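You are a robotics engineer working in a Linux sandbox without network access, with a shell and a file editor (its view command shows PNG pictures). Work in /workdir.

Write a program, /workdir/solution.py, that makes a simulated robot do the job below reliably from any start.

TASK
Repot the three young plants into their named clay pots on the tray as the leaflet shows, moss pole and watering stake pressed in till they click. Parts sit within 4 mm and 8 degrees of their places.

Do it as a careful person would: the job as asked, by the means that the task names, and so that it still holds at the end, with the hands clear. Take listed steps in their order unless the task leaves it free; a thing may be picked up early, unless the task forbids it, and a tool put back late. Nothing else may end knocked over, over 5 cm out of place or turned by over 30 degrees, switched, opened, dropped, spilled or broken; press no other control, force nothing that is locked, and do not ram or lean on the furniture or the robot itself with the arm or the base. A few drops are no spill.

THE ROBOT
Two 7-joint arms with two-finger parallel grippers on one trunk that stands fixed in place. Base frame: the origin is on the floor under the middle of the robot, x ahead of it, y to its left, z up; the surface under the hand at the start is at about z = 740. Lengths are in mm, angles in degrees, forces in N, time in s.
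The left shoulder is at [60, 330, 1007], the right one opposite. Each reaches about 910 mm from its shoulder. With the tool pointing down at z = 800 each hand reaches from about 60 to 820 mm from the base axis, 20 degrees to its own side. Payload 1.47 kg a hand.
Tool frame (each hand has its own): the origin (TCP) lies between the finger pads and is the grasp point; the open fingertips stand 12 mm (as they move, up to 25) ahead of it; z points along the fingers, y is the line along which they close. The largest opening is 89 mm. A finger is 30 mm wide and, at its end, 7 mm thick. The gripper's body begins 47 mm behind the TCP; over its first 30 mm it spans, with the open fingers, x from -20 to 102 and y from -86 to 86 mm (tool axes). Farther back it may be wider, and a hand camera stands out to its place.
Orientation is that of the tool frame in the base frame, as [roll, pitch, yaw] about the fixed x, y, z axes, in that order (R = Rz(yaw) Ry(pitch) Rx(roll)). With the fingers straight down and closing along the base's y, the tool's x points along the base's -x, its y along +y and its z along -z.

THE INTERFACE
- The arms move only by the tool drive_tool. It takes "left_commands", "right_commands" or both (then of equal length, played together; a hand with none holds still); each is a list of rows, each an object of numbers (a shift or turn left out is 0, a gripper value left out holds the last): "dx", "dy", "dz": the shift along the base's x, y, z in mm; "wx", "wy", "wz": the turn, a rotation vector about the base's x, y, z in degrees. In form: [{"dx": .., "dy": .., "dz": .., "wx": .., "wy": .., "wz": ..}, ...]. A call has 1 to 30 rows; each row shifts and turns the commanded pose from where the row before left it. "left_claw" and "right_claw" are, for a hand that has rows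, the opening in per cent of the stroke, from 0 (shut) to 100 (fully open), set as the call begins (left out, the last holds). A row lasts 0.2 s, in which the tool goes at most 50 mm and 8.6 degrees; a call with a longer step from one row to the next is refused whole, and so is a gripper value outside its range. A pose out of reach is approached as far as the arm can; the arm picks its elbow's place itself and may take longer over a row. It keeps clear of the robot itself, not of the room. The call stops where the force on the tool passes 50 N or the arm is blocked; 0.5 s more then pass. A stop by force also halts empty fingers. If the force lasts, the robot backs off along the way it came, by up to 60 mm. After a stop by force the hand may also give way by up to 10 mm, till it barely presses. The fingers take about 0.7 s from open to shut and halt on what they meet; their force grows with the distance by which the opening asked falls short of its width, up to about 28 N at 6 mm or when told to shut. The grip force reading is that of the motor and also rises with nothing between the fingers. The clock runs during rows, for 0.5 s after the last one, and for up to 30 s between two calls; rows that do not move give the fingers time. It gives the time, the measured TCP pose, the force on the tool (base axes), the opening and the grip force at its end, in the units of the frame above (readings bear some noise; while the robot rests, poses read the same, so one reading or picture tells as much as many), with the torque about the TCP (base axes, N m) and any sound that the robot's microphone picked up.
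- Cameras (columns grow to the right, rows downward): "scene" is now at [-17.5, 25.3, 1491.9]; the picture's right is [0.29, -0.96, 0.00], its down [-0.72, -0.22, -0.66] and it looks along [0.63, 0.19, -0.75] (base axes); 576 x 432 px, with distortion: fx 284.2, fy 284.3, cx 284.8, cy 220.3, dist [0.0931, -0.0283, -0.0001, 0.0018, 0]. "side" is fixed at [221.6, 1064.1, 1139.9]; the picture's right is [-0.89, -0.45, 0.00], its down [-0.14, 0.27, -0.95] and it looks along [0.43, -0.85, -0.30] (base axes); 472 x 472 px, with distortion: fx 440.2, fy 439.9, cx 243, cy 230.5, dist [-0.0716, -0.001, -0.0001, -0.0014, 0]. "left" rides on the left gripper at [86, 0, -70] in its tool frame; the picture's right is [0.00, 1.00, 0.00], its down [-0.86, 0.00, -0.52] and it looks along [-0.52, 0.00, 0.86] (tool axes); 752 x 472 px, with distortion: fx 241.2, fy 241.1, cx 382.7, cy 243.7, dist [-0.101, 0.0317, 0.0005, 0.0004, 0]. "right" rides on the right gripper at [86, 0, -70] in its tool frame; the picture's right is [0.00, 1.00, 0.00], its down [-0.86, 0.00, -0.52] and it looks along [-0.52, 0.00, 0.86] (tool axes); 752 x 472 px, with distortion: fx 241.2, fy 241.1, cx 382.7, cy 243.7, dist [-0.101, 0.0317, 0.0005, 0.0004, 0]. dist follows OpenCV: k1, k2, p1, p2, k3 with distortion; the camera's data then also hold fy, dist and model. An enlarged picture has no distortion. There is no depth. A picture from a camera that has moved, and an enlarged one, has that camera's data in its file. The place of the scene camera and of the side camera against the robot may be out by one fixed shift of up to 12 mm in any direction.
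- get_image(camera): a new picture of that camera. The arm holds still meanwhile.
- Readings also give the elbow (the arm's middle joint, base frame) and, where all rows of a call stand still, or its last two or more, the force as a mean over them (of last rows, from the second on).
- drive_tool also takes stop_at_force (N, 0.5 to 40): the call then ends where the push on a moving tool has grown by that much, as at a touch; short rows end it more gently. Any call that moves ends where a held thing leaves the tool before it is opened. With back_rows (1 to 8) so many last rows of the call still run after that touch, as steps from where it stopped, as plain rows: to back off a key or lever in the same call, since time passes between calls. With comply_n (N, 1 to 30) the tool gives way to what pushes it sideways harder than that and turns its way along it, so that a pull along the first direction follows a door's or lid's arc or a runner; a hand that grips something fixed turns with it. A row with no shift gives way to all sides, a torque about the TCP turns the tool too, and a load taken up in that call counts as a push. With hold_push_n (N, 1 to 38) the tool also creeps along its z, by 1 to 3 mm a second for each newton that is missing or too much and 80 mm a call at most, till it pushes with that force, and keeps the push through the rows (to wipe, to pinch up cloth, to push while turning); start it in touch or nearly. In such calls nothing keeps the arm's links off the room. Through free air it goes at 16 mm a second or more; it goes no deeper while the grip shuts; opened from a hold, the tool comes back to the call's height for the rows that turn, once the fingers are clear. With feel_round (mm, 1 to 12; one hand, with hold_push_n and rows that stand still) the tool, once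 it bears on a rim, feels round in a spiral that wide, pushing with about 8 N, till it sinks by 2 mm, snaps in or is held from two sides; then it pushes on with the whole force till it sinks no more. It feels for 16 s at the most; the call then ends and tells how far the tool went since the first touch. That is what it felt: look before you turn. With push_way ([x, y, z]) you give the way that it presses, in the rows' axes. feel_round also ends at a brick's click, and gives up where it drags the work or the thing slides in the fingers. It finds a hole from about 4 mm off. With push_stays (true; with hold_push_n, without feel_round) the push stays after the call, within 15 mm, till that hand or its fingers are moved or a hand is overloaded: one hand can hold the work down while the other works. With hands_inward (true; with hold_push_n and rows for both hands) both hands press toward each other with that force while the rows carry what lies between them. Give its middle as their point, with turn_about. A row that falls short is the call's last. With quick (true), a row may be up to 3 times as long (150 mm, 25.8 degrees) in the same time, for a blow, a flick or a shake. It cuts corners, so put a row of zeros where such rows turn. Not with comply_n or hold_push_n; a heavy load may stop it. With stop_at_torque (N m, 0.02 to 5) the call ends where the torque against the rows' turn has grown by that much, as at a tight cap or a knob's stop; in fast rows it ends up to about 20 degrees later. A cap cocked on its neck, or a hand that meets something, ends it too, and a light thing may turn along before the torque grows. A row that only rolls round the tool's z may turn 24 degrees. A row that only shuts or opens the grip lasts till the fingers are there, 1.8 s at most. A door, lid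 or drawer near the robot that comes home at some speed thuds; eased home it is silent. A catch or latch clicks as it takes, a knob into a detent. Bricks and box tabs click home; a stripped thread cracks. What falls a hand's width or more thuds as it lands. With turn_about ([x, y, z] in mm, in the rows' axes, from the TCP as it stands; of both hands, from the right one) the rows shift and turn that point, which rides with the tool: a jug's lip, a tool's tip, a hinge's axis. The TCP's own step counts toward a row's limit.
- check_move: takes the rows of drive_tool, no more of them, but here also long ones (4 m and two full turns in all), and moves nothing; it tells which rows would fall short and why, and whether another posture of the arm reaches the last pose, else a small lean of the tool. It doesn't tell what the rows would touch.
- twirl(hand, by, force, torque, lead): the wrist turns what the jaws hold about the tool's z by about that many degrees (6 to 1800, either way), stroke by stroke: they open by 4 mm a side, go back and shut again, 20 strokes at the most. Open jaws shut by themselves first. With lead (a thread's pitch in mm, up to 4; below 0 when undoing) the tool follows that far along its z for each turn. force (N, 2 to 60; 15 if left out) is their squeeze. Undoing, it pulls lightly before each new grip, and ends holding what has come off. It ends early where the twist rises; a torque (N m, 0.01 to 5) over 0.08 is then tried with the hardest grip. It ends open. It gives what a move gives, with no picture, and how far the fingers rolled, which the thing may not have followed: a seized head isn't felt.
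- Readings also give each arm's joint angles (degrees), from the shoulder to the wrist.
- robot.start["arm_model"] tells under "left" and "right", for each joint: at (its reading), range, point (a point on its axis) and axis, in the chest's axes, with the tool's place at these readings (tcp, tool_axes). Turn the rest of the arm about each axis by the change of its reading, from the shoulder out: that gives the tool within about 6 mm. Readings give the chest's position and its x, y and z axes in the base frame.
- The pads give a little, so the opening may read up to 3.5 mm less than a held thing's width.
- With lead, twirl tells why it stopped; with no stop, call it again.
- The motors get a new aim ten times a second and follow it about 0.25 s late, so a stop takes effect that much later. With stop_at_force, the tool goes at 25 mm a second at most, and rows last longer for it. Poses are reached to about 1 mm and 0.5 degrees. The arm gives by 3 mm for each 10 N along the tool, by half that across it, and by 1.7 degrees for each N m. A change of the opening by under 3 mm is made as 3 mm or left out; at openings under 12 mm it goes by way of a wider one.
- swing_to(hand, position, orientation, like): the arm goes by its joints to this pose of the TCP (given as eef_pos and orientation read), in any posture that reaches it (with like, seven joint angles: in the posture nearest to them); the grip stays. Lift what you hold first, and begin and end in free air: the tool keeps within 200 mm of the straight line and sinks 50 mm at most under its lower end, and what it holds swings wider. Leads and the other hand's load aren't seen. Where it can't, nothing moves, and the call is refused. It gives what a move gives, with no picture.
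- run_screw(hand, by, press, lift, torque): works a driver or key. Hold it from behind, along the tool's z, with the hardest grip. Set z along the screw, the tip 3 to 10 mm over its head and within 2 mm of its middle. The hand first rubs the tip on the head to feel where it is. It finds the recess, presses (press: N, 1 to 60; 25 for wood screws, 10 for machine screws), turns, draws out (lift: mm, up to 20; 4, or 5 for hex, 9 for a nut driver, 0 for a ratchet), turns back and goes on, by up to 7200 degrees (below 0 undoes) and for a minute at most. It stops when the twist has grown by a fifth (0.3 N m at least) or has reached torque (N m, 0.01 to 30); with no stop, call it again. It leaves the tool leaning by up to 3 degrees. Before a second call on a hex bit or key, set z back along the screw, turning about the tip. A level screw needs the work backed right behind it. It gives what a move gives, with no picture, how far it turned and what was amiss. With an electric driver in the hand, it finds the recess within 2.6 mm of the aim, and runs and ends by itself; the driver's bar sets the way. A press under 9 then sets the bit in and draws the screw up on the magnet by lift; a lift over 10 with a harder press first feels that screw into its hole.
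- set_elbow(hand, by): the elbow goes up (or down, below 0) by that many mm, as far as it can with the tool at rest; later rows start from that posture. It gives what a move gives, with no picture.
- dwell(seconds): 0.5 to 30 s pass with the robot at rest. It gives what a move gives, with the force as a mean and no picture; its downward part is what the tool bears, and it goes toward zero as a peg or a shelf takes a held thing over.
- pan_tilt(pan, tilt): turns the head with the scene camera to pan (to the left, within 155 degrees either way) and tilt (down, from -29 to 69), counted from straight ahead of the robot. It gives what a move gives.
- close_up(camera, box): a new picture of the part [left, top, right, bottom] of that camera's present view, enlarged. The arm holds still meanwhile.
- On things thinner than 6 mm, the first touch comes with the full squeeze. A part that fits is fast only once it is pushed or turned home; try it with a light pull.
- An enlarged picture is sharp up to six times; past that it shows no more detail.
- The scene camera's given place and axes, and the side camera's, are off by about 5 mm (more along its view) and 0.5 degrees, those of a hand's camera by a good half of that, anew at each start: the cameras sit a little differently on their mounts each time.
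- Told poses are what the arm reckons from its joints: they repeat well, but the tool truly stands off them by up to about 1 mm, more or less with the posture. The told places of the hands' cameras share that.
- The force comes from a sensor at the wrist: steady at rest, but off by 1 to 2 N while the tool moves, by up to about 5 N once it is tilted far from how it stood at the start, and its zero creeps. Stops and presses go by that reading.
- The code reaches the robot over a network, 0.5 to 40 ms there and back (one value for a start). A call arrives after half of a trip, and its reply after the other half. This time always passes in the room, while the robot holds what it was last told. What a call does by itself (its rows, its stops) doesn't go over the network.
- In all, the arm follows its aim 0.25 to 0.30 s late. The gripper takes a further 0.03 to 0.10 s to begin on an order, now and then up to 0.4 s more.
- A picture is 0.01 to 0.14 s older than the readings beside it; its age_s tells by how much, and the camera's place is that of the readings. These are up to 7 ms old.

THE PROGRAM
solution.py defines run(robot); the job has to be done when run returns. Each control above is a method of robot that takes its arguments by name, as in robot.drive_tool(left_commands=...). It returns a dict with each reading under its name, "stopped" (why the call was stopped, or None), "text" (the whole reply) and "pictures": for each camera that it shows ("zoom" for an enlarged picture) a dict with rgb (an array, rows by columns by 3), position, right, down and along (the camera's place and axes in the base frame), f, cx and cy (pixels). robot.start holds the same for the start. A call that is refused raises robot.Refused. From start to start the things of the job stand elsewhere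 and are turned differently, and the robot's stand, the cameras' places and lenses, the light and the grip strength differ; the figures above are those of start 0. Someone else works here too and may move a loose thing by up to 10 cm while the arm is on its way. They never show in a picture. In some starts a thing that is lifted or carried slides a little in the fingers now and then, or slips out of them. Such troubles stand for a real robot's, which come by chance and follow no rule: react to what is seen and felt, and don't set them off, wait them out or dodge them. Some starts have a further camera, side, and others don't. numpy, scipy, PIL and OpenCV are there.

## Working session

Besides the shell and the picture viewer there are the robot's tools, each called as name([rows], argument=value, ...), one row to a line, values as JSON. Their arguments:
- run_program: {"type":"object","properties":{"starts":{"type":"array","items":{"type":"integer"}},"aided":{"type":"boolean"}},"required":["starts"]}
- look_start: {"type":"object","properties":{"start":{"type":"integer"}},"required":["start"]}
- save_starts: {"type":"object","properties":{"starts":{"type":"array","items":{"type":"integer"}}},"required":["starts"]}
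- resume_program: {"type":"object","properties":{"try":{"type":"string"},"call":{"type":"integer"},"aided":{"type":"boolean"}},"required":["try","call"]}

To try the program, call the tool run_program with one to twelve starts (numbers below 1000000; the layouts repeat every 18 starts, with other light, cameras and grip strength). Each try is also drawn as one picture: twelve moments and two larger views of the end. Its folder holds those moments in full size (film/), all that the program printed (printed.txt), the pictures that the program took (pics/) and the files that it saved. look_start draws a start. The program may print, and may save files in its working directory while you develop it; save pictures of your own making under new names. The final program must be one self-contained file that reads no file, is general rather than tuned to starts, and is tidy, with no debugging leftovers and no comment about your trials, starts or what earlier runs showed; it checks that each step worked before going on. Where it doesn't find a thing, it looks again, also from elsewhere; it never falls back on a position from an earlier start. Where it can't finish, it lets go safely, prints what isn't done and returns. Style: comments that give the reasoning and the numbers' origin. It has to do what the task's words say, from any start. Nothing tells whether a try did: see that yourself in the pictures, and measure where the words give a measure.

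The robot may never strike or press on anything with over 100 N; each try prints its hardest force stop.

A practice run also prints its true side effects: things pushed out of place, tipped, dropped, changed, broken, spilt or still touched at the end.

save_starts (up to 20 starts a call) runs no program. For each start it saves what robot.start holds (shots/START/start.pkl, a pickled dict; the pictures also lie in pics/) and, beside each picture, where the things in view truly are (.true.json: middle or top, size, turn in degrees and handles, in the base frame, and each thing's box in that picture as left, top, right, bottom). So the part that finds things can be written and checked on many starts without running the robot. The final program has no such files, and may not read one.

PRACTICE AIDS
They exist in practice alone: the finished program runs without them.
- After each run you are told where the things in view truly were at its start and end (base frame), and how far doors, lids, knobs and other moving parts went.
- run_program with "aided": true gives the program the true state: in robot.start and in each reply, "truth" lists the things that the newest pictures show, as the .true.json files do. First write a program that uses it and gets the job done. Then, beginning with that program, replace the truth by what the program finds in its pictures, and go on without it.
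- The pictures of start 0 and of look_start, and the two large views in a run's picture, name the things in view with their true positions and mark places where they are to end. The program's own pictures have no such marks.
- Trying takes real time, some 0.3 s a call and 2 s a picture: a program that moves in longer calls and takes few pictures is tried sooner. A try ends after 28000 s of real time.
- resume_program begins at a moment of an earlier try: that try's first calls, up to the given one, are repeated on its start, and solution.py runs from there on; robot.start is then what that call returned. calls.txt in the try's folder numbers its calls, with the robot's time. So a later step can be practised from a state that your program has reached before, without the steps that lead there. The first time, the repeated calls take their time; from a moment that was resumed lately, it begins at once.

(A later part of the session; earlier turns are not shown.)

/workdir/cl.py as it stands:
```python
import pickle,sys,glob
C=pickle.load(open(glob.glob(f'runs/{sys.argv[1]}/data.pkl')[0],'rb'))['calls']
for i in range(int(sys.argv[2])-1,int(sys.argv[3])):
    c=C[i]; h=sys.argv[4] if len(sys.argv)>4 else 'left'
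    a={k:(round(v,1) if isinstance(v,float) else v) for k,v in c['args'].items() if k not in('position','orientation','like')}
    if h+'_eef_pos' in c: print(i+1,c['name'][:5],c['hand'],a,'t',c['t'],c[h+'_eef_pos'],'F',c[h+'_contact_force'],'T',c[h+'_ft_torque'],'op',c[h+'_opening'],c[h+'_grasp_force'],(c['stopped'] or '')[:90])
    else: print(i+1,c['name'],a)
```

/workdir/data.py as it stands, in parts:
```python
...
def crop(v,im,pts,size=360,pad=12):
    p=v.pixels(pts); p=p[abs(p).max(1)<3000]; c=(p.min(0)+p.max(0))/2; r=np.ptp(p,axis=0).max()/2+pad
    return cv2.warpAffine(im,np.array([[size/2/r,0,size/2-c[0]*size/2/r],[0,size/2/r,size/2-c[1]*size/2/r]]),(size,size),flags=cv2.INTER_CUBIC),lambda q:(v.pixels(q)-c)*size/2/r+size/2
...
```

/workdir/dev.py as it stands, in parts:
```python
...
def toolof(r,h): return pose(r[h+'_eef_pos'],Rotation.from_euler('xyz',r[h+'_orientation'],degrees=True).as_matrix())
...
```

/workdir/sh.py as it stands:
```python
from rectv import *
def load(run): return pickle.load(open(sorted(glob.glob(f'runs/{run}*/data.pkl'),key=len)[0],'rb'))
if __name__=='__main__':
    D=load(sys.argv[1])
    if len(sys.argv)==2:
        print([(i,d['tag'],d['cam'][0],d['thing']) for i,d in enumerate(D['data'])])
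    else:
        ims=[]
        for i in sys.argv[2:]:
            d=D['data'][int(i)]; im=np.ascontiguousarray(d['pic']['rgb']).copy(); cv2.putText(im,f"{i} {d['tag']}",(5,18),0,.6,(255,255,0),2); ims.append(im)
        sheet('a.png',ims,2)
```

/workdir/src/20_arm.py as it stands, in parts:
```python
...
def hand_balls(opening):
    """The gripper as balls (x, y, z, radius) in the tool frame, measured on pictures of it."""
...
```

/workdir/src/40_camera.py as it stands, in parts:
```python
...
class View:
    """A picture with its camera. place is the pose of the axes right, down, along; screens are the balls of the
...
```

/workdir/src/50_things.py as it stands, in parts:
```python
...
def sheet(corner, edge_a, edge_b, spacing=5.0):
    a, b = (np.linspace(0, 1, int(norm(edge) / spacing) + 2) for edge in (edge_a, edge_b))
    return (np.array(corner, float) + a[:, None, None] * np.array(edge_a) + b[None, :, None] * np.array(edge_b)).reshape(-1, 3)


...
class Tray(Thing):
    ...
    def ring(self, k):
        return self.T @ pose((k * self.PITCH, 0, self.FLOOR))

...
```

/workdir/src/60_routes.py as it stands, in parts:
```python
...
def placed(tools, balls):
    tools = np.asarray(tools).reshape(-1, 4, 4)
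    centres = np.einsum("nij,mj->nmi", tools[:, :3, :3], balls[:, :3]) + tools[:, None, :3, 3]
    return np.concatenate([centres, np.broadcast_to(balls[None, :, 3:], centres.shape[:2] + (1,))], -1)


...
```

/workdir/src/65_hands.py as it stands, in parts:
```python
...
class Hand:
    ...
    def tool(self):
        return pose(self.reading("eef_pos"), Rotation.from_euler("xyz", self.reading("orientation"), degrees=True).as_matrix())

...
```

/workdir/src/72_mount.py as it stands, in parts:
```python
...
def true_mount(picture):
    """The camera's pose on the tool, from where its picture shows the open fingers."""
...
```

```bash
cd /workdir; for s in 28 30 31 32 37; do echo == $s; grep -n -B7 -A1 -E "TROUBLE.*(slipped|come along|not where)" runs/029_start$s/log.txt | cut -c1-150; grep -n HEARD runs/029_start$s/log.txt; done
```

```text
== 28
72-    out p48 elephant ear ev 269 moved [0.  0.2] y0 err [0 0 0] y-1
73---- elephant ear left az -81 tilt 30  final c161 t291
74-    entry p49 elephant ear ev 230 moved [-0.2 -0.5] y0 err [ 0 -1  0] y-1
75-    grasp p50 elephant ear ev 168 moved [-0.3  0.4] y0 err [0 0 0] y-1
76-    lift p51  m 0.72/163 [-1.3 -0.1  1.9] [-0. -0. -1.]
77-  lifted c172 t307 op 19.6 gf 27.9
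78-   STOP 173 stopped in row 7 (left hand): the held thing left the tool; the commanded pose is now the measured one
79:!!! TROUBLE the elephant ear slipped out of the fingers c173 t310
80-=== survey c173 t310
--
92-    feel 4.0 stop short [ 0.3 -0.7  8.8] F [0.1 0.3 0.5] c203
93-    out p60 elephant ear ev 256 moved [0.3 0.6] y0 err [1 0 0] y0
94---- money tree right az 0 tilt 74 t STOPOVER [ 490. -180.] c206 t394
95-    entry p61 money tree ev 218 moved [-0.6  0. ] y-1 err [1 1 0] y0
96-    grasp p62 money tree ev 189 moved [-0.7 -0.3] y-0 err [0 1 0] y0
97-    lift p63 SLID! m 0.32/185 [-12.1   4.    1.1] [ 0. -1. -2.]
98-    feel 3.0 stop short [ 0.7  0.  16.5] F [0.8 2.  0.1] c220
99:!!! TROUBLE the money tree did not come along as it was taken c222 t431
100-=== survey c224 t435
163:   HEARD ['heard: snap'] 370
176:   HEARD ['heard: snap'] 394
== 30
75-    out p49 elephant ear ev 198 moved [-0.9  1.3] y-0 err [0 1 0] y0
76---- money tree left az -14 tilt 74 t STOPOVER [700. 520.] c174 t304
77-    entry p50 money tree ev 214 moved [ 1.2 -7.1] y1 err [3 0 0] y0
78-    grasp p51 money tree ev 189 moved [-2.3 -0. ] y0 err [1 0 0] y1
79-    lift p52  m 0.66/199 [ 1.3 -2.  -1.4] [-1. -0.  1.]
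80-  lifted c186 t333 op 17.9 gf 27.6
81-   STOP 188 stopped in row 17 (left hand): the held thing left the tool; the commanded pose is now the measured one
82:!!! TROUBLE the money tree slipped out of the fingers c188 t342
83-=== survey c188 t342
84:   HEARD ['heard: thud'] 190
== 31
63-    feel 4.0 free short [-0.7 -0.4 -0.1] F [-0.6  0.3 -0.2] c143
64-    out p43 drain disc f ev 40 moved [0.8 0.1] y1 err [1 0 0] y0
65---- elephant ear left az -20 tilt 72 t STOPOVER [ 420. -110.] c146 t261
66-    entry p44 elephant ear ev 235 moved [-2.8 -0.9] y-1 err [1 0 0] y0
67-    grasp p45 elephant ear ev 214 moved [-1.1  0.3] y0 err [0 0 0] y0
68-    lift p46 SLID! m 0.28/184 [-0.6  5.3 -0.5] [-0. -0. -3.]
69-    feel 3.0 stop short [ 1.2  0.8 31.2] F [0.  2.1 0.7] c157
70:!!! TROUBLE the elephant ear did not come along as it was taken c159 t283
71-=== survey c161 t287
153:   HEARD ['heard: snap'] 353
166:   HEARD ['heard: snap'] 379
== 32
1-=== survey c0 t0
2-   c13 t21 open [3, 4, 5, 6, 7, 8, 11, 10, 9, 12, 13] skew [113.3, 113.3, 3.3] ['err [2 1 0] y0', 'err [1 2 0] y0', 'err [1 0 0] y0'] [[731, 227], [
3-=== labels c19 t38 [-69, 8, -82] [24, -79, 11] unread 0
4---- terracotta pot left az -60 tilt 9  final c19 t38
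5-    entry p7 terracotta p ev 143 moved [0.4 0.2] y-0 err [0 0 0] y0
6-    grasp p8 terracotta p ev -136 moved [0. 0.] y0 err [  8 -73   0] y1
7:!!! TROUBLE the terracotta pot is not where it was c25 t64
8-=== survey c27 t69
--
83-    feel 4.0 stop short [ 0.5 -0.5  8. ] F [-0.2  0.1 -0.3] c183
84-    out p56 elephant ear ev 249 moved [0.3 0.2] y0 err [0 0 0] y0
85---- money tree right az -59 tilt 39  STOPOVER [ 420. -250.] c188 t363
86-    entry p57 money tree ev 254 moved [-2.3  0. ] y-0 err [-2  2  0] y0
87-    grasp p58 money tree ev 0 moved [0. 0.] y0 err [-2  2  0] y0
88-    lift p59 SLID! m 0.37/118 [ 1.5  0.4 -0.5] [1. 3. 1.]
89-    feel 3.0 free short [ 0.  -0.7  0.3] F [ 0.5 -2.7 -1.8] c201
90:!!! TROUBLE the money tree did not come along as it was taken c203 t396
91-=== survey c205 t401
--
116-    grasp p75 monstera ev 275 moved [-0.3 -0.3] y0 err [1 0 0] y-1
117-    lift p76  m 0.72/245 [ 0.6  1.8 -0.6] [-2. -0. -0.]
118-  lifted c274 t582 op 32.7 gf 27.6
119-    load m 0.17  err [ 12 -19  37] y22 TILT 24
120-    feel 4.0 stop short [ 0.4  0.  38.3] F [-0.8 -1.3 -3.2] c279
121-    feel 4.0 stop short [0.3 1.2 5.2] F [-0.9 -1.2 -2.5] c281
122-    out p78 monstera ev -321 moved [0. 0.] y0 err [  -7 -103   33] y-37 TILT 80
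123:!!! TROUBLE the monstera is not where it was c284 t601
124-=== survey c284 t601
== 37
96-    feel 4.0 stop short [ 1.  -0.6  8.8] F [ 0.7 -0.7 -0.9] c211
97-    out p60 money tree ev 225 moved [-0.3  1.5] y0 err [1 1 0] y0
98---- monstera right az -40 tilt 60 t STOPOVER [560.  30.] c214 t396
99-    entry p61 monstera ev 367 moved [-0.4 -2.8] y-2 err [-1  0  0] y-1
100-    grasp p62 monstera ev 275 moved [-0.1 -0.3] y0 err [-1  0  0] y-1
101-    lift p63 SLID! m 0.54/240 [-14.4   5.3   9.1] [ 1. -1. -3.]
102-    feel 3.0 stop short [ 0.8  0.5 20.1] F [-1.5  1.3  0.9] c229
103:!!! TROUBLE the monstera did not come along as it was taken c231 t454
104-=== survey c233 t458
146:   HEARD ['heard: snap'] 328
159:   HEARD ['heard: snap'] 351
```

```bash
cd /workdir && python3 cl.py 029_start28 169 178 | cut -c1-250; python3 cl.py 029_start30 183 192 | cut -c1-250;  python3 cl.py 029_start32 270 285 right| cut -c1-250; sed -n 114,116p runs/029_start32/log.txt; sed -n 80,93p runs/029_start28/log.txt | cut -c1-200
```

```text
169 drive ['l'] {'left_claw': 0.0} t 304.4 [563.2, 164.7, 851.5] F [0.0, 0.7, 0.5] T [-0.06, -0.07, -0.04] op 19.6 28.1 
170 drive ['l'] {'stop_at_force': 14.0} t 306.7 [563.1, 164.4, 891.8] F [-0.1, 0.2, -2.0] T [-0.01, -0.06, -0.04] op 19.6 27.8 
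171 get_image {'camera': 'left'}
172 drive ['l'] {} t 307.9 [562.8, 165.4, 891.1] F [-0.2, 0.2, -1.7] T [0.0, -0.05, -0.04] op 19.6 27.9 
173 drive ['l'] {} t 310.0 [676.6, 112.1, 974.7] F [0.2, 0.5, 0.2] T [-0.03, -0.02, -0.07] op 0.0 22.7 stopped in row 7 (left hand): the held thing left the tool; the commanded pose is now the 
174 drive ['l'] {} t 311.8 [675.8, 112.5, 1129.6] F [0.2, 0.7, 0.3] T [-0.05, 0.0, -0.07] op 0.0 22.8 
175 swing [] {'hand': 'left'} t 315.6 [500.1, 449.9, 1149.3] F [0.1, 0.3, 0.3] T [-0.03, 0.04, -0.03] op 0.0 22.4 
176 drive ['l'] {'left_claw': 100.0} t 316.9 [500.0, 449.9, 1150.2] F [0.0, 0.3, 0.1] T [-0.02, 0.02, -0.03] op 88.8 0.0 
177 get_image {'camera': 'left'}
178 swing [] {'hand': 'left'} t 318.9 [500.0, 129.2, 1150.6] F [0.0, 0.6, 0.3] T [-0.06, 0.04, -0.05] op 88.8 0.0 
183 drive ['l'] {'left_claw': 0.0} t 329.5 [620.4, -112.7, 856.5] F [-0.6, 1.4, 0.7] T [-0.03, 0.04, -0.1] op 17.9 28.2 
184 drive ['l'] {'stop_at_force': 14.0} t 331.9 [620.4, -112.6, 896.7] F [-0.8, 1.1, -1.2] T [-0.03, 0.08, -0.13] op 17.9 28.0 
185 get_image {'camera': 'left'}
186 drive ['l'] {} t 333.7 [621.1, -113.4, 961.2] F [-0.9, 0.8, -1.1] T [-0.01, 0.09, -0.09] op 17.9 27.6 
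187 drive ['l'] {} t 338.7 [649.2, 164.8, 1135.2] F [-0.3, 0.8, -1.1] T [-0.01, 0.11, -0.1] op 17.9 28.3 
188 drive ['l'] {} t 342.8 [688.5, 531.7, 888.8] F [-0.2, 1.5, 0.5] T [-0.03, 0.06, -0.13] op 0.0 22.3 stopped in row 17 (left hand): the held thing left the tool; the commanded pose is now the
189 drive ['l'] {} t 344.9 [688.6, 531.5, 1130.6] F [-0.5, 0.6, -1.6] T [0.04, -0.05, -0.05] op 0.0 22.7 
190 swing [] {'hand': 'left'} t 347.7 [557.9, 548.3, 1185.2] F [-0.5, 0.4, 0.0] T [-0.06, -0.06, -0.04] op 0.0 22.9 
191 swing [] {'hand': 'left'} t 348.8 [500.1, 449.2, 1150.1] F [0.1, 0.5, 0.4] T [-0.08, 0.05, -0.02] op 0.0 22.6 
192 drive ['l'] {'left_claw': 100.0} t 350.2 [500.1, 450.0, 1150.0] F [0.0, 0.7, 0.1] T [-0.1, 0.01, -0.03] op 88.8 0.1 
270 drive ['r'] {} t 576.9 [763.5, -91.1, 858.3] F [0.0, -4.1, -0.5] T [0.29, -0.06, 0.49] op 55.1 0.1 
271 drive ['r'] {'right_claw': 0.0} t 578.6 [763.4, -90.2, 858.2] F [-0.2, -4.3, -0.5] T [0.32, -0.05, 0.5] op 32.7 28.1 
272 drive ['r'] {'stop_at_force': 14.0} t 580.9 [763.5, -91.0, 898.1] F [0.1, -4.3, -2.4] T [0.29, -0.04, 0.5] op 32.7 27.7 
273 get_image {'camera': 'right'}
274 drive ['r'] {} t 582.7 [763.6, -90.6, 963.9] F [0.1, -4.0, -2.6] T [0.26, -0.06, 0.47] op 32.7 27.6 
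275 drive ['r'] {} t 590.2 [432.6, 302.3, 891.7] F [-0.7, -1.6, -4.8] T [0.49, -0.16, -0.06] op 5.7 27.0 
276 get_image {'camera': 'right'}
277 drive ['r'] {} t 591.4 [430.7, 302.4, 885.0] F [-1.1, -1.5, -4.7] T [0.47, -0.17, -0.11] op 5.7 26.9 
278 drive ['r'] {} t 592.4 [430.9, 301.4, 887.0] F [-0.6, -1.6, -4.8] T [0.48, -0.15, -0.05] op 5.7 26.5 
279 drive ['r'] {'stop_at_force': 4.0} t 594.0 [431.6, 301.7, 879.5] F [-0.8, -1.3, -3.2] T [0.54, -0.16, -0.1] op 5.7 27.3 stopped in row 5 (right hand): the force on the tool changed by as much as was asked; the 
280 drive ['r'] {'right_claw': 17.7} t 594.9 [431.6, 301.7, 879.5] F [-1.1, -1.4, -3.2] T [0.49, -0.14, -0.1] op 15.9 0.0 
281 drive ['r'] {'stop_at_force': 4.0} t 596.9 [431.4, 303.9, 855.6] F [-0.9, -1.2, -2.5] T [0.52, -0.16, -0.1] op 15.9 0.1 stopped in row 7 (right hand): the force on the tool changed by as much as was asked; the 
282 drive ['r'] {'right_claw': 70.9} t 598.1 [431.4, 304.0, 855.7] F [-0.9, -1.3, -2.8] T [0.51, -0.13, -0.09] op 63.7 0.0 
283 drive ['r'] {'stop_at_force': 8.0} t 601.8 [420.7, 243.4, 890.2] F [-1.2, -1.4, -3.2] T [0.51, -0.16, -0.12] op 63.7 0.1 
284 get_image {'camera': 'right'}
285 drive ['r'] {} t 604.2 [421.1, 243.1, 1130.4] F [-1.2, -1.4, -3.1] T [0.5, -0.16, -0.13] op 63.7 0.0 
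--- monstera right az -40 tilt 60 t STOPOVER [420. 310.] c259 t525
    entry p74 monstera ev 368 moved [-0.8 -0.3] y-1 err [1 0 0] y-1
    grasp p75 monstera ev 275 moved [-0.3 -0.3] y0 err [1 0 0] y-1
=== survey c173 t310
   c184 t326 open [11, 10, 9, 12, 13] skew [91.8, 91.8, 30.1] ['err [2 2 0] y1', 'err [2 1 0] y1', 'err [0 1 0] y-1'] [[719, 231], [706, -60], [562, 46], [721, 365], [721, 233], [720, 97], [719, 366],
--- elephant ear left az -81 tilt 59 t final c184 t326
    entry p55 elephant ear ev 272 moved [-0.2 -0.6] y0 err [0 1 0] y0
    grasp p56 elephant ear ev 234 moved [-0.2 -0.1] y-0 err [0 1 0] y0
    lift p57  m 0.80/233 [-0.6 -1.1  0.7] [ 1.  0. -0.]
  lifted c196 t377 op 19.6 gf 27.8
    near p58 slate pot ev 0 moved [0. 0.] y0 err [1 0 0] y0
    near p58 tray ev 0 moved [0. 0.] y0 err [-1  1  0] y0
    load m 0.82  err [-1 -1  0] y0
    near p59 slate pot ev 48 moved [-0.3 -0.4] y0 err [1 0 0] y0
    load m 0.77  err [ 0 -1  1] y-1
    feel 4.0 stop short [ 0.3 -0.7  8.8] F [0.1 0.3 0.5] c203
    out p60 elephant ear ev 256 moved [0.3 0.6] y0 err [1 0 0] y0
```

```bash
cd /workdir && python3 sh.py 029_start32 76 77 78 80
```

```text
(no output)
```

View /workdir/a.png

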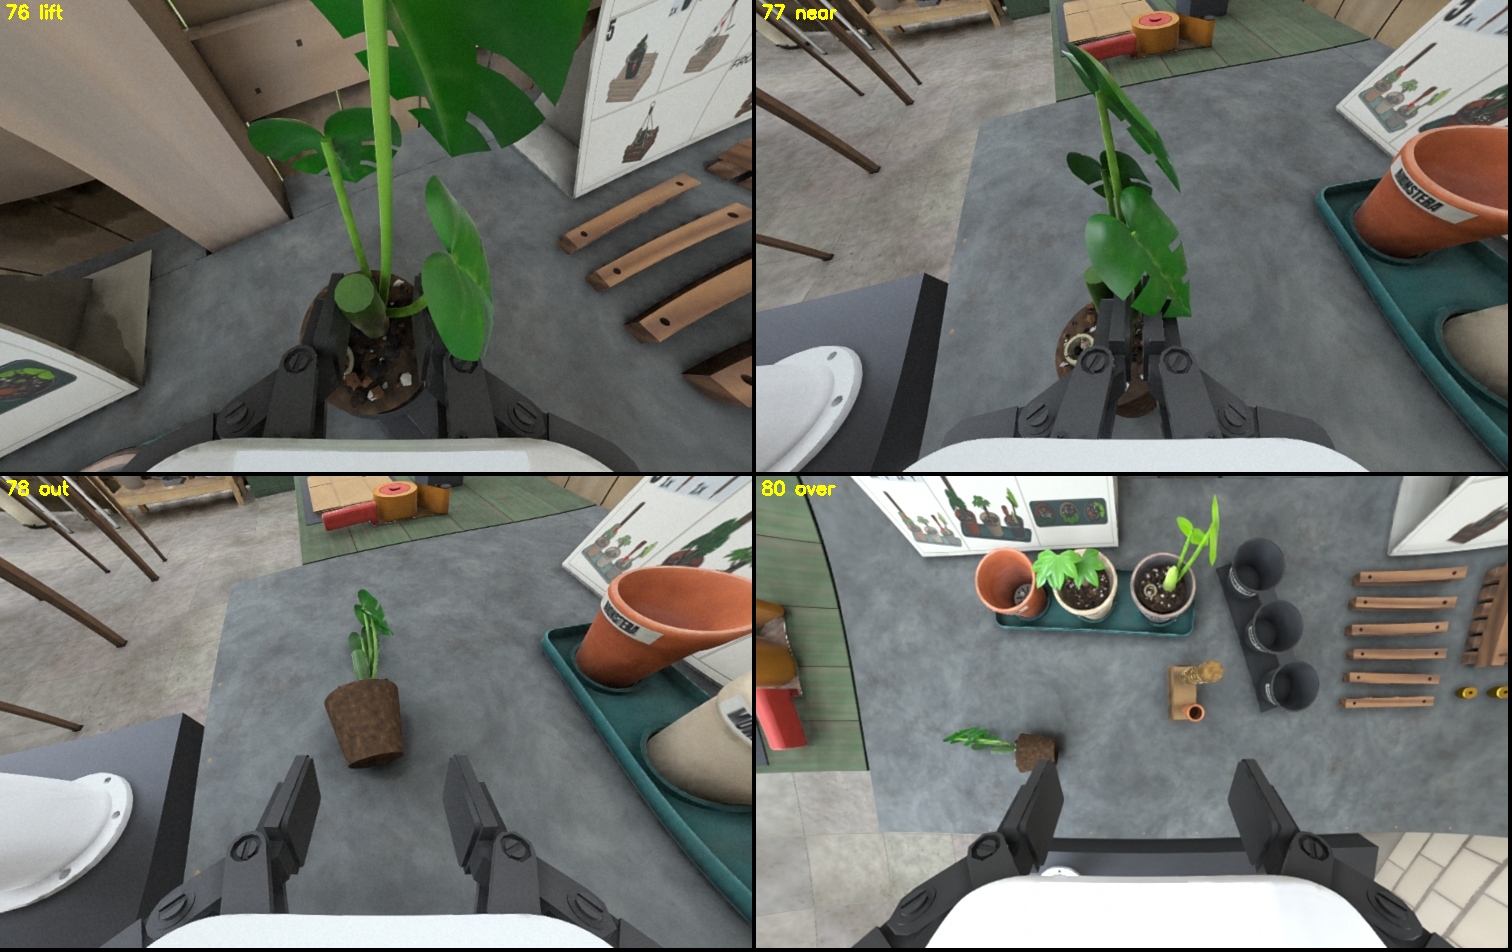

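```bash
cd /workdir && cat src/40_camera.py && cat > t55.py <<'E'
from data import *
ims=[]
for run in ('028_start28','028_start1','029_start30','029_start32'):
    D=load(run); mount={h:true_mount(D['start']['pictures'][h]) for h in('left','right')}
    over=[(i,x) for i,x in enumerate(D['data']) if x['tag']=='over'][-7:]
    tr=[t for i,x in over for t in x['truth'] if t['tilt']>20][-1]; print(run,tr,[i for i,x in over])
    out=[]
    for i,x in over:
        h=x['cam']; tool=toolof(x['state'],h); out.append((x['pic'],tool@mount[h],placed(tool,hand_balls(round(x['state'][h+'_opening'])))[0]))
    pickle.dump(dict(views=out,true=tr,belief=over[0][1]['belief']),open(f'lie_{run}.pkl','wb'))
    for pic,T,b in out[:2]+out[3:5]:
        v=View(pic,T,b); v.rgb=np.ascontiguousarray(pic['rgb']); ims.append(crop(v,v.rgb,np.array(tr['centre'])+ring(130),360)[0])
sheet('a.png',ims,4)
E
python3 t55.py | cut -c1-300
```

```text
# ---------------------------------------------------------------- pictures

class View:
    """A picture with its camera. place is the pose of the axes right, down, along; screens are the balls of the
    gripper, of which the camera's own housing doesn't count.
    Colours are kept as logarithms: their differences don't depend on exposure or colour cast."""

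    def __init__(self, picture, place=None, screens=np.zeros((0, 4))):
        axes = np.array([picture["right"], picture["down"], picture["along"]], float).T
        self.place = pose(picture["position"], Rotation.from_matrix(axes).as_matrix()) if place is None else place
        self.screens = screens[np.linalg.norm(screens[:, :3] - self.eye, axis=1) > 45]
        self.focal = np.array([picture["f"], picture.get("fy", picture["f"])], float)
        self.centre = np.array([picture["cx"], picture["cy"]], float)
        self.dist = np.array(picture.get("dist", np.zeros(5)), float)
        self.tone = np.log(cv2.GaussianBlur(np.asarray(picture["rgb"], np.float32), (0, 0), 0.7) + 25)

    @property
    def eye(self):
        return self.place[:3, 3]

    def pixels(self, points):
        """Pixels of points in the base frame; those behind or far beside the lens come out off the picture."""
        local = (np.asarray(points, float) - self.eye) @ self.place[:3, :3]
        depth = np.maximum(local[..., 2], 1e-3)
        x, y = local[..., 0] / depth, local[..., 1] / depth
        r2 = x * x + y * y
        k1, k2, p1, p2, k3 = self.dist
        wide = r2 > (5.0 if k2 >= 0 else 2.5)
        r2 = np.where(wide, 0, r2)
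        gain = 1 + r2 * (k1 + r2 * (k2 + r2 * k3))
        bent = np.stack([x * gain + 2 * p1 * x * y + p2 * (r2 + 2 * x * x),
                         y * gain + p1 * (r2 + 2 * y * y) + 2 * p2 * x * y], -1)
        return np.where(wide[..., None], -1e4, bent * self.focal + self.centre)

    def rays(self, pixels):
        matrix = np.array([[self.focal[0], 0, self.centre[0]], [0, self.focal[1], self.centre[1]], [0, 0, 1]])
        flat = cv2.undistortPointsIter(np.asarray(pixels, float).reshape(-1, 1, 2), matrix, self.dist, None, None,
                                       (cv2.TERM_CRITERIA_COUNT, 30, 0)).reshape(-1, 2)
        return unit(np.c_[flat, np.ones(len(flat))] @ self.place[:3, :3].T)

    def inside(self, pixels, margin=2.0):
        return np.all((pixels >= margin) & (pixels <= np.array(self.tone.shape[1::-1]) - 1 - margin), axis=-1)

    def colours(self, pixels):
        flat = np.asarray(pixels, np.float32).reshape(-1, 2)
        padded = np.resize(flat, (len(flat) // 1000 + 1, 1000, 2))
        out = cv2.remap(self.tone, padded, None, cv2.INTER_LINEAR, borderMode=cv2.BORDER_REPLICATE)
        return out.reshape(-1, 3)[:len(flat)].reshape(np.shape(pixels)[:-1] + (3,))

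    def scale(self, point):
        """Millimetres to a pixel at that point."""
        return norm(point - self.eye) / self.focal[0]

    def shows(self, points, balls=np.zeros((0, 4))):
        """Which points are in the picture, with neither the gripper nor any of the balls well in front of them."""
        balls = np.vstack([self.screens, balls])
        ranges, centres = np.linalg.norm(points - self.eye, axis=1)[:, None], balls[:, :3] - self.eye
        along = (points - self.eye) / ranges @ centres.T
        crossed = (np.sum(centres ** 2, 1) - along ** 2 < balls[:, 3] ** 2) & (along > 0) & (along < ranges - 12)
        return self.inside(self.pixels(points)) & ~crossed.any(1)
028_start28 {'name': 'young money tree', 'centre': [543.0, 465.0, 795.0], 'size': [104.0, 102.0, 217.0], 'yaw': -72.0, 'tilt': 80, 'foot_top_z': [718.0, 873.0]} [67, 68, 69, 70, 71, 72, 73]
028_start1 {'name': 'young money tree', 'centre': [593.0, 344.0, 794.0], 'size': [104.0, 102.0, 217.0], 'yaw': 34.0, 'tilt': 80, 'foot_top_z': [706.0, 882.0]} [109, 110, 111, 112, 113, 114, 115]
029_start30 {'name': 'young money tree', 'centre': [534.0, 476.0, 794.0], 'size': [104.0, 102.0, 217.0], 'yaw': 116.0, 'tilt': 80, 'foot_top_z': [706.0, 882.0]} [67, 68, 69, 70, 71, 72, 73]
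029_start32 {'name': 'young monstera', 'centre': [430.0, 422.0, 784.0], 'size': [87.0, 100.0, 225.0], 'yaw': 157.0, 'tilt': 80, 'foot_top_z': [707.0, 862.0]} [93, 94, 95, 96, 97, 98, 99]
```

```bash
cd /workdir && ls && wc -l src/*.py && cat build.sh
```

```text
__pycache__
a.png
a10.png
a11.png
a9.png
b.png
ba.py
build.sh
c.png
cal.pkl
calfit.py
carve.py
carved.pkl
cl.py
collect_tail.py
d.png
data.py
dev.py
dist.py
e1.py
e2.py
e3.py
e4.py
e5.py
ed.py
exp_tail.py
fake.py
grip.py
hist.py
kin0.py
lay.py
lib0.py
lie_028_start1.pkl
lie_028_start28.pkl
lie_029_start30.pkl
lie_029_start32.pkl
log_tail.py
m0.png
m1.png
m2.png
mont.py
moves.py
o1
o10.txt
o10a.txt
o10a_old.txt
o10b.txt
o10b_old.txt
o11.txt
o2
o9.txt
old_routes.py
pics
prof.py
rect.py
rectv.py
runs
sh.py
shots
showc.py
solution.py
src
src_old1
src_old2
src_old3
src_old4
src_old5
start0
summ.py
survey_tail.py
t1.py
t10.py
t11.py
t12.py
t13.py
t14.py
t15.py
t16.py
t17.py
t18.py
t19.py
t2.py
t20.py
t21.py
t22.py
t23.py
t24.py
t25.py
t26.py
t27.py
t28.py
t29.py
t3.py
t30.py
t31.py
t32.py
t33.py
t34.py
t35.py
t36.py
t37.py
t38.py
t39.py
t4.py
t40.py
t41.py
t42.py
t43.py
t44.py
t45.py
t46.py
t47.py
t48.py
t49.py
t5.py
t50.py
t51.py
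t52.py
t53.py
t54.py
t55.py
t6.py
t7.py
t8.py
t9.py
t_kin.py
tile.py
tri.py
tri2.py
truth_tail.py
twist_tail.py
    91 src/10_geometry.py
   189 src/20_arm.py
    39 src/30_motion0.py
    62 src/40_camera.py
   144 src/45_fit.py
   333 src/50_things.py
   190 src/60_routes.py
   107 src/65_hands.py
   268 src/70_plans.py
    26 src/72_mount.py
   119 src/74_finding.py
   104 src/76_survey.py
   118 src/78_eyes.py
   359 src/80_job.py
  2149 total
#!/bin/bash
cd /workdir; cat $(ls src/[0-9]*.py | grep -v '0\.py$') "$@" > solution.py; python3 -m py_compile solution.py; wc -l solution.py
```

```bash
cd /workdir && cat src/80_job.py
```

```text
# ---------------------------------------------------------------- the job

class Job:
    ROUNDS = 14

    def __init__(self, robot):
        self.robot, self.state = robot, robot.start
        self.hands = [Hand(self, "left", 1), Hand(self, "right", -1)]
        self.bench = Bench()
        # The move under way, the canes that were heard to click, and an entry for each time a plant was turned.
        self.move, self.fast, self.turned = None, set(), []

    # ------------------------------------------------------------ the arms in free air

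    def routers(self, hand):
        space = self.bench.space(without=[hand.load])
        return [Router(hand.kinematics, space, hand.balls(), ease) for ease in (0.0, 0.4, 1.0)]

    def rise(self, hand):
        legs = next((legs for router in self.routers(hand) for legs, _ in router.climbs(hand.angles, hand.tool)), None)
        if legs is None:
            # Even the slimmest margins leave no way, so it is felt for: back along the fingers, then up.
            hand.feel(hand.tool @ pose((0, 0, -30)), 8.0)
            if hand.feel(shifted(hand.tool, (Router.HIGH - hand.tool[2, 3]) * UP), 8.0) or hand.tool[2, 3] < Router.HIGH - 60:
                raise Trouble(f"no free way up for the {hand.name} hand")
        elif legs:
            hand.follow(legs)

    def swing(self, hand, angles):
        self.rise(hand)
        for goals in ([angles], [hand.kinematics.postures(hand.rest)[0], angles]):
            if all(self.try_swings(hand, goal) for goal in goals):
                return
        raise Trouble(f"no free way to swing the {hand.name} arm")

    def try_swings(self, hand, goal):
        start = hand.angles
        if np.abs(start - goal).max() < 1:
            return True
        for stops in self.routers(hand)[0].swings(start, goal):
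            try:
                for angles in stops:
                    hand.swing(angles)
                return True
            except self.robot.Refused:
                if np.abs(start - hand.angles).max() > 1:
                    break
        return False

    def park(self, hand):
        if not hand.at_rest:
            self.swing(hand, hand.kinematics.postures(hand.rest)[0])

    def park_both(self):
        for hand in self.hands:
            self.park(hand)

    def lead(self, hand, angles):
        """Swings an arm to a posture over the bench, with the other out of its way."""
        self.park(self.hands[hand is self.hands[0]])
        self.swing(hand, angles)

    # ------------------------------------------------------------ one move

    def grasp(self, move):
        hand, thing, self.move = move.hand, move.thing, move
        top, legs, _ = move.descent
        self.lead(hand, top)
        hand.gape = move.gape
        hand.follow(legs, **hand.claw(move.gape))
        self.eyes.find(hand, thing, 15)
        move.source = thing.T
        hand.exit, grasp, _ = move.pick_poses()
        hand.settle(hand.exit, 2.0)
        if hand.feel(grasp, 5.0):
            raise Trouble(f"the fingers met something on their way to the {thing.name}")
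        # Someone may have moved it while the hand came in.
        self.eyes.find(hand, thing, 6)
        move.source = thing.T
        hand.settle(move.pick_poses()[1], 1.0)
        hand.set_claw(0)
        if not move.width - 4.5 < hand.opening < move.width + 14:
            raise Trouble(f"the fingers did not close on the {thing.name}")

    def pick(self, move):
        """The first bit of the lift is felt. If the part sticks, slides far or slips out, the hand goes back the way it came."""
        self.grasp(move)
        hand, thing, (_, grasp, lifted), width = move.hand, move.thing, move.pick_poses(), move.hand.opening
        # The jaws have pushed it to their middle.
        hand.hold = shifted(inverse(hand.tool) @ thing.T, (0, -(inverse(hand.tool) @ grasp)[1, 3], 0))
        if isinstance(thing, Pot):
            self.eyes.unread.add(thing)
        stuck = hand.feel(shifted(hand.tool, (thing.guarded + 4) * UP), 14.0)
        # In a sound grip the opening stays within about 1 mm.
        if stuck or abs(hand.opening - width) > 1.5 or self.eyes.has_slid(hand, thing):
            if hand.opening > 1:
                hand.feel(grasp, 3.0, 3.0)
            hand.set_claw(move.gape)
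            hand.feel(grasp, 4.0)
            raise Trouble(f"the {thing.name} did not come along as it was taken")
        hand.load, hand.exit = thing, None
        hand.glide(lifted)

    def carry(self, move):
        hand, (above, seat, _) = move.hand, move.put_poses()
        ways = (router.carry(hand.angles, hand.tool, above, [seat])[0] for router in self.routers(hand))
        legs = next((legs for legs in ways if legs is not None), None)
        if legs is None:
            raise Trouble(f"no free way to carry the {move.thing.name}")
        if legs:
            hand.follow(legs, (32.0, 7.0))

    def aim(self, move):
        """Takes a look, and gives the tool's pose that puts the load on its target. A lean that the load has taken in
        the fingers is made up for as far as there is room for the hand; the pot's cone rights the rest."""
        hand, thing = move.hand, move.thing
        holder, place = self.bench.home(thing) if move.final else (None, None)
        self.eyes.watch(hand, holder)
        if move.final:
            move.target = self.bench.home(thing)[1] @ inverse(place) @ move.target
        plain = move.target @ move.grip
        plain = shifted(plain, (move.target - plain @ hand.hold)[:3, 3])
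        seats = Leg(move.target @ inverse(hand.hold), plain).at([0, 0.5, 1])
        gaps = self.bench.space([thing]).gaps(placed(seats, hand_balls(move.width)))
        return seats[np.argmax(gaps >= min(gaps[-1] - 1, 1))]

    def lower(self, move):
        """Feels the load down into its place; True if it got there. Where it lands on an edge, it is looked at again
        and tried a little aside."""
        hand, thing = move.hand, move.thing
        above, lift = hand.tool, thing.lift_at(move.target)
        blocked = False
        if lift > thing.guarded + 25:
            seat = self.aim(move)
            hand.settle(shifted(seat, lift * UP), 3.0)
            blocked = hand.feel(shifted(seat, thing.guarded * UP), 6.0)
        for aside in () if blocked else (*np.zeros((2, 3)), *ring(4.0, 0, 6), *ring(7.5, 0, 10)):
            seat = shifted(self.aim(move), aside)
            hand.settle(shifted(seat, thing.guarded * UP), 0.7)
            falls = move.final and thing.drop
            if not hand.feel(shifted(seat, (0 if falls else -9) * UP), 4.0, 3.0) and not falls:
                break
            if hand.tool[2, 3] < seat[2, 3] + thing.entry or move.target[2, 3] < BENCH + 1:
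                return True
            hand.glide(shifted(seat, thing.guarded * UP))
        hand.feel(above, 10.0)
        return False

    @staticmethod
    def press(hand):
        """A cane clicks at 11 to 17 N, and the arm gives by about 1 mm a newton. Where the hand sinks without a click,
        the cane slides in the fingers."""
        height = hand.tool[2, 3]
        for force in (18.0, 22.0, 26.0):
            if not hand.clicked and hand.tool[2, 3] > height - 8:
                hand.feel(shifted(hand.tool, -(force + 8) * UP), force, 1.5)

    def thumb(self, hand, cane):
        """Pushes on the cane's top with the lower edge of the shut fingertips, which needs no friction."""
        axes, start = hand.tool[:3, :3], hand.tool
        edge = axes @ (13 * np.clip(-4 * axes[2, 0], -1, 1), 0, tip_reach(0))
        over = pose(cane.at + (cane.length + 12) * UP - edge, axes)
        beside = shifted(start, max(over[2, 3] - start[2, 3], 0) * UP)
        hand.set_claw(0)
        if not (hand.feel(beside, 6.0) or hand.feel(over, 6.0)) and hand.feel(shifted(over, -20 * UP), 4.0, 3.0):
            self.press(hand)
            hand.glide(over)
        hand.feel(beside, 6.0)

    def let_go(self, move):
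        """The way out is planned from the grip as it was taken, so a hand that has slid goes back there, barely open."""
        hand, thing = move.hand, move.thing
        stand = upright(*thing.at[:2], move.target[2, 3], yaw_of(thing.T))
        hand.load, thing.T, planned = None, shifted(stand, -thing.drop * move.final * UP), stand @ move.grip
        if norm((planned - hand.tool)[:3, 3]) > 3.5 or norm(turn_between(planned, hand.tool)) > 2:
            hand.set_claw(min(hand.opening + 10, move.release))
            hand.feel(planned, 4.0)
        hand.exit = hand.tool @ pose(move.way_out)
        self.back_out(hand, move.release)

    @staticmethod
    def back_out(hand, gape):
        goal, hand.exit = hand.exit, None
        hand.set_claw(gape)
        if hand.feel(goal, 8.0):
            raise Trouble(f"the {hand.name} hand met something on its way out")

    def put(self, move):
        hand, thing = move.hand, move.thing
        self.carry(move)
        hand.clicked, clicks = False, move.final and isinstance(thing, Cane)
        if not (self.lower(move) or self.lower(move)):
            raise Trouble(f"the {thing.name} does not go into its place")
        if clicks:
            self.press(hand)
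            if hand.clicked:
                self.fast.add(thing)
        self.let_go(move)
        self.eyes.find(hand, thing, 10)
        if clicks and not hand.clicked:
            self.thumb(hand, thing)
            if not hand.clicked:
                raise Trouble(f"the {thing.name} did not click")
            self.fast.add(thing)

    # ------------------------------------------------------------ after trouble

    def put_back(self, move):
        """Where it came from, else on a free spot nearby; failing that, it is lowered gently where it is."""
        hand, thing, planner = move.hand, move.thing, Planner(self.bench, move.thing)
        spots = [upright(*T[:3, 3], yaw_of(thing.T)) for T in planner.spots if yaw_of(T) == 0]
        move.final = False
        for target in [move.source, *sorted(spots, key=lambda T: norm(T[:3, 3] - thing.at))[:5]]:
            way_out = planner.access(move.k, target, True)[1]
            if way_out is not None:
                move.target, move.way_out = target, way_out
                try:
                    return self.put(move)
                except Trouble:
                    if hand.load is None:
                        raise
        hand.feel(shifted(hand.tool, (BENCH - 5 - thing.at[2]) * UP), 4.0)
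        move.target = thing.T
        return self.let_go(move)

    def free_hands(self):
        for hand in self.hands:
            if hand.load is not None:
                self.put_back(self.move)
            elif hand.exit is not None:
                self.back_out(hand, self.move.gape)

    # ------------------------------------------------------------ the steps

    def ready_hands(self):
        """Each hand with the small cost of calling it back from its rest."""
        return [(hand, 0.5 * hand.at_rest) for hand in self.hands]

    def plan(self, thing):
        place = self.bench.home(thing)[1]
        return Planner(self.bench, thing).choose(self.ready_hands(), [place @ upright(0, 0, thing.drop, turn) for turn in thing.turns])

    def bring(self, thing):
        """Takes a part home, if need be by way of stopovers on the bench where the grip is changed."""
        moves = []
        for _ in range(5):
            if not (moves and Planner(self.bench, thing).renewed(moves[0])):
                moves = self.plan(thing)
            if not moves:
                raise Trouble(f"no grip found for the {thing.name}")
            move = moves.pop(0)
            self.pick(move)
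            self.put(move)
            if move.final:
                break
        if not self.bench.is_home(thing):
            raise Trouble(f"the {thing.name} does not sit in its place")

    def set_aside(self):
        """A disc that lies so close to the tray that the pots would leave no room for the hand is moved away first."""
        bench = self.bench
        for disc in filter(self.is_open, bench.discs):
            now = [pot.T for pot in bench.pots]
            for pot in bench.pots:
                pot.T = bench.home(pot)[1]
            hemmed_in = not self.plan(disc)
            for pot, T in zip(bench.pots, now):
                pot.T = T
            if hemmed_in:
                planner = Planner(bench, disc)
                for move in planner.chain(self.ready_hands(), disc.T, [T for T in planner.spots if T[0, 3] < 600], 0, np.inf, 20):
                    move.final = False
                    self.pick(move)
                    self.put(move)

    def straighten(self, plant):
        """A cane that goes in a little off turns its plant. The plant is turned back where it stands, by that cane."""
        self.turned.append(plant)
        handle = self.bench.cane_in(plant) or plant
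        turn = upright(*plant.at, -self.bench.skew(plant)) @ pose(-plant.at)
        for move in Planner(self.bench, handle).chain(self.ready_hands(), handle.T, [turn @ handle.T], 0, np.inf, 20):
            self.grasp(move)
            move.hand.feel(turn @ move.hand.tool, 8.0, 1.0)
            for thing in {plant, handle}:
                thing.T = turn @ thing.T
            move.hand.exit = move.hand.tool @ pose(move.way_out)
            self.back_out(move.hand, move.release)

    def is_open(self, thing):
        """A plant with a cane in it is not taken out again for its yaw."""
        angle = 180.0 if self.bench.cane_in(thing) else 12.0
        return not self.bench.is_home(thing, angle=angle) or isinstance(thing, Cane) and thing not in self.fast

    def open_parts(self):
        """What is still to do, in the leaflet's order. The plants go in from the right, which leaves the hands most room."""
        bench = self.bench
        return [thing for thing in (*bench.pots, *bench.discs, *bench.plants[::-1], *bench.canes) if self.is_open(thing)]

    def place_pots(self):
        """Their labels are read before, and again in the rings, where a pot that has turned in the fingers is set right."""
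        bench = self.bench
        self.eyes.read_labels()
        if any(map(self.is_open, bench.pots)):
            self.set_aside()
        for angle in (6.0, 5.0, 6.0):
            for pot, plant in zip(bench.pots, bench.plants):
                if not bench.is_home(pot, angle=angle) and (self.is_open(pot) or self.is_open(plant)):
                    self.bring(pot)
            self.eyes.read_labels()

    def do_steps(self):
        self.place_pots()
        for thing in self.open_parts():
            self.bring(thing)
            # The task allows 4 mm and 8 degrees, of which the measuring takes some.
            if isinstance(thing, Plant) and not self.bench.is_home(thing, 3.5, 5.0):
                self.bring(thing)

    def work(self):
        """Round by round: look at all, then do what is open. Trouble ends a round; the same one thrice ends the work."""
        troubles = []
        for _ in range(self.ROUNDS):
            try:
                self.free_hands()
                self.eyes.survey()
                if self.open_parts():
                    self.do_steps()
                    continue
                # From overhead a plant's yaw is seen to within 3 degrees.
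                askew = [plant for plant in self.bench.plants if abs(self.bench.skew(plant)) > 5 and self.turned.count(plant) < 2]
                if not askew:
                    return
                for plant in askew:
                    self.straighten(plant)
            except (Trouble, self.robot.Refused) as trouble:
                print(f"Looking again, as {trouble}.")
                troubles.append(str(trouble))
                if self.move is not None:
                    self.move.thing.shun(self.move.k)
                if troubles.count(str(trouble)) == 3:
                    return

    def withdraw(self):
        for step in (self.free_hands, *(partial(self.park, hand) for hand in self.hands)):
            try:
                step()
            except (Trouble, self.robot.Refused) as trouble:
                print(f"While withdrawing: {trouble}.")


def run(robot):
    job = Job(robot)
    job.work()
    job.withdraw()
    left = job.open_parts() or [plant for plant in job.bench.plants if abs(job.bench.skew(plant)) > 8]
    print("Not in place: " + ", ".join(thing.name for thing in left) + "." if left else "All three plants are repotted.")
```

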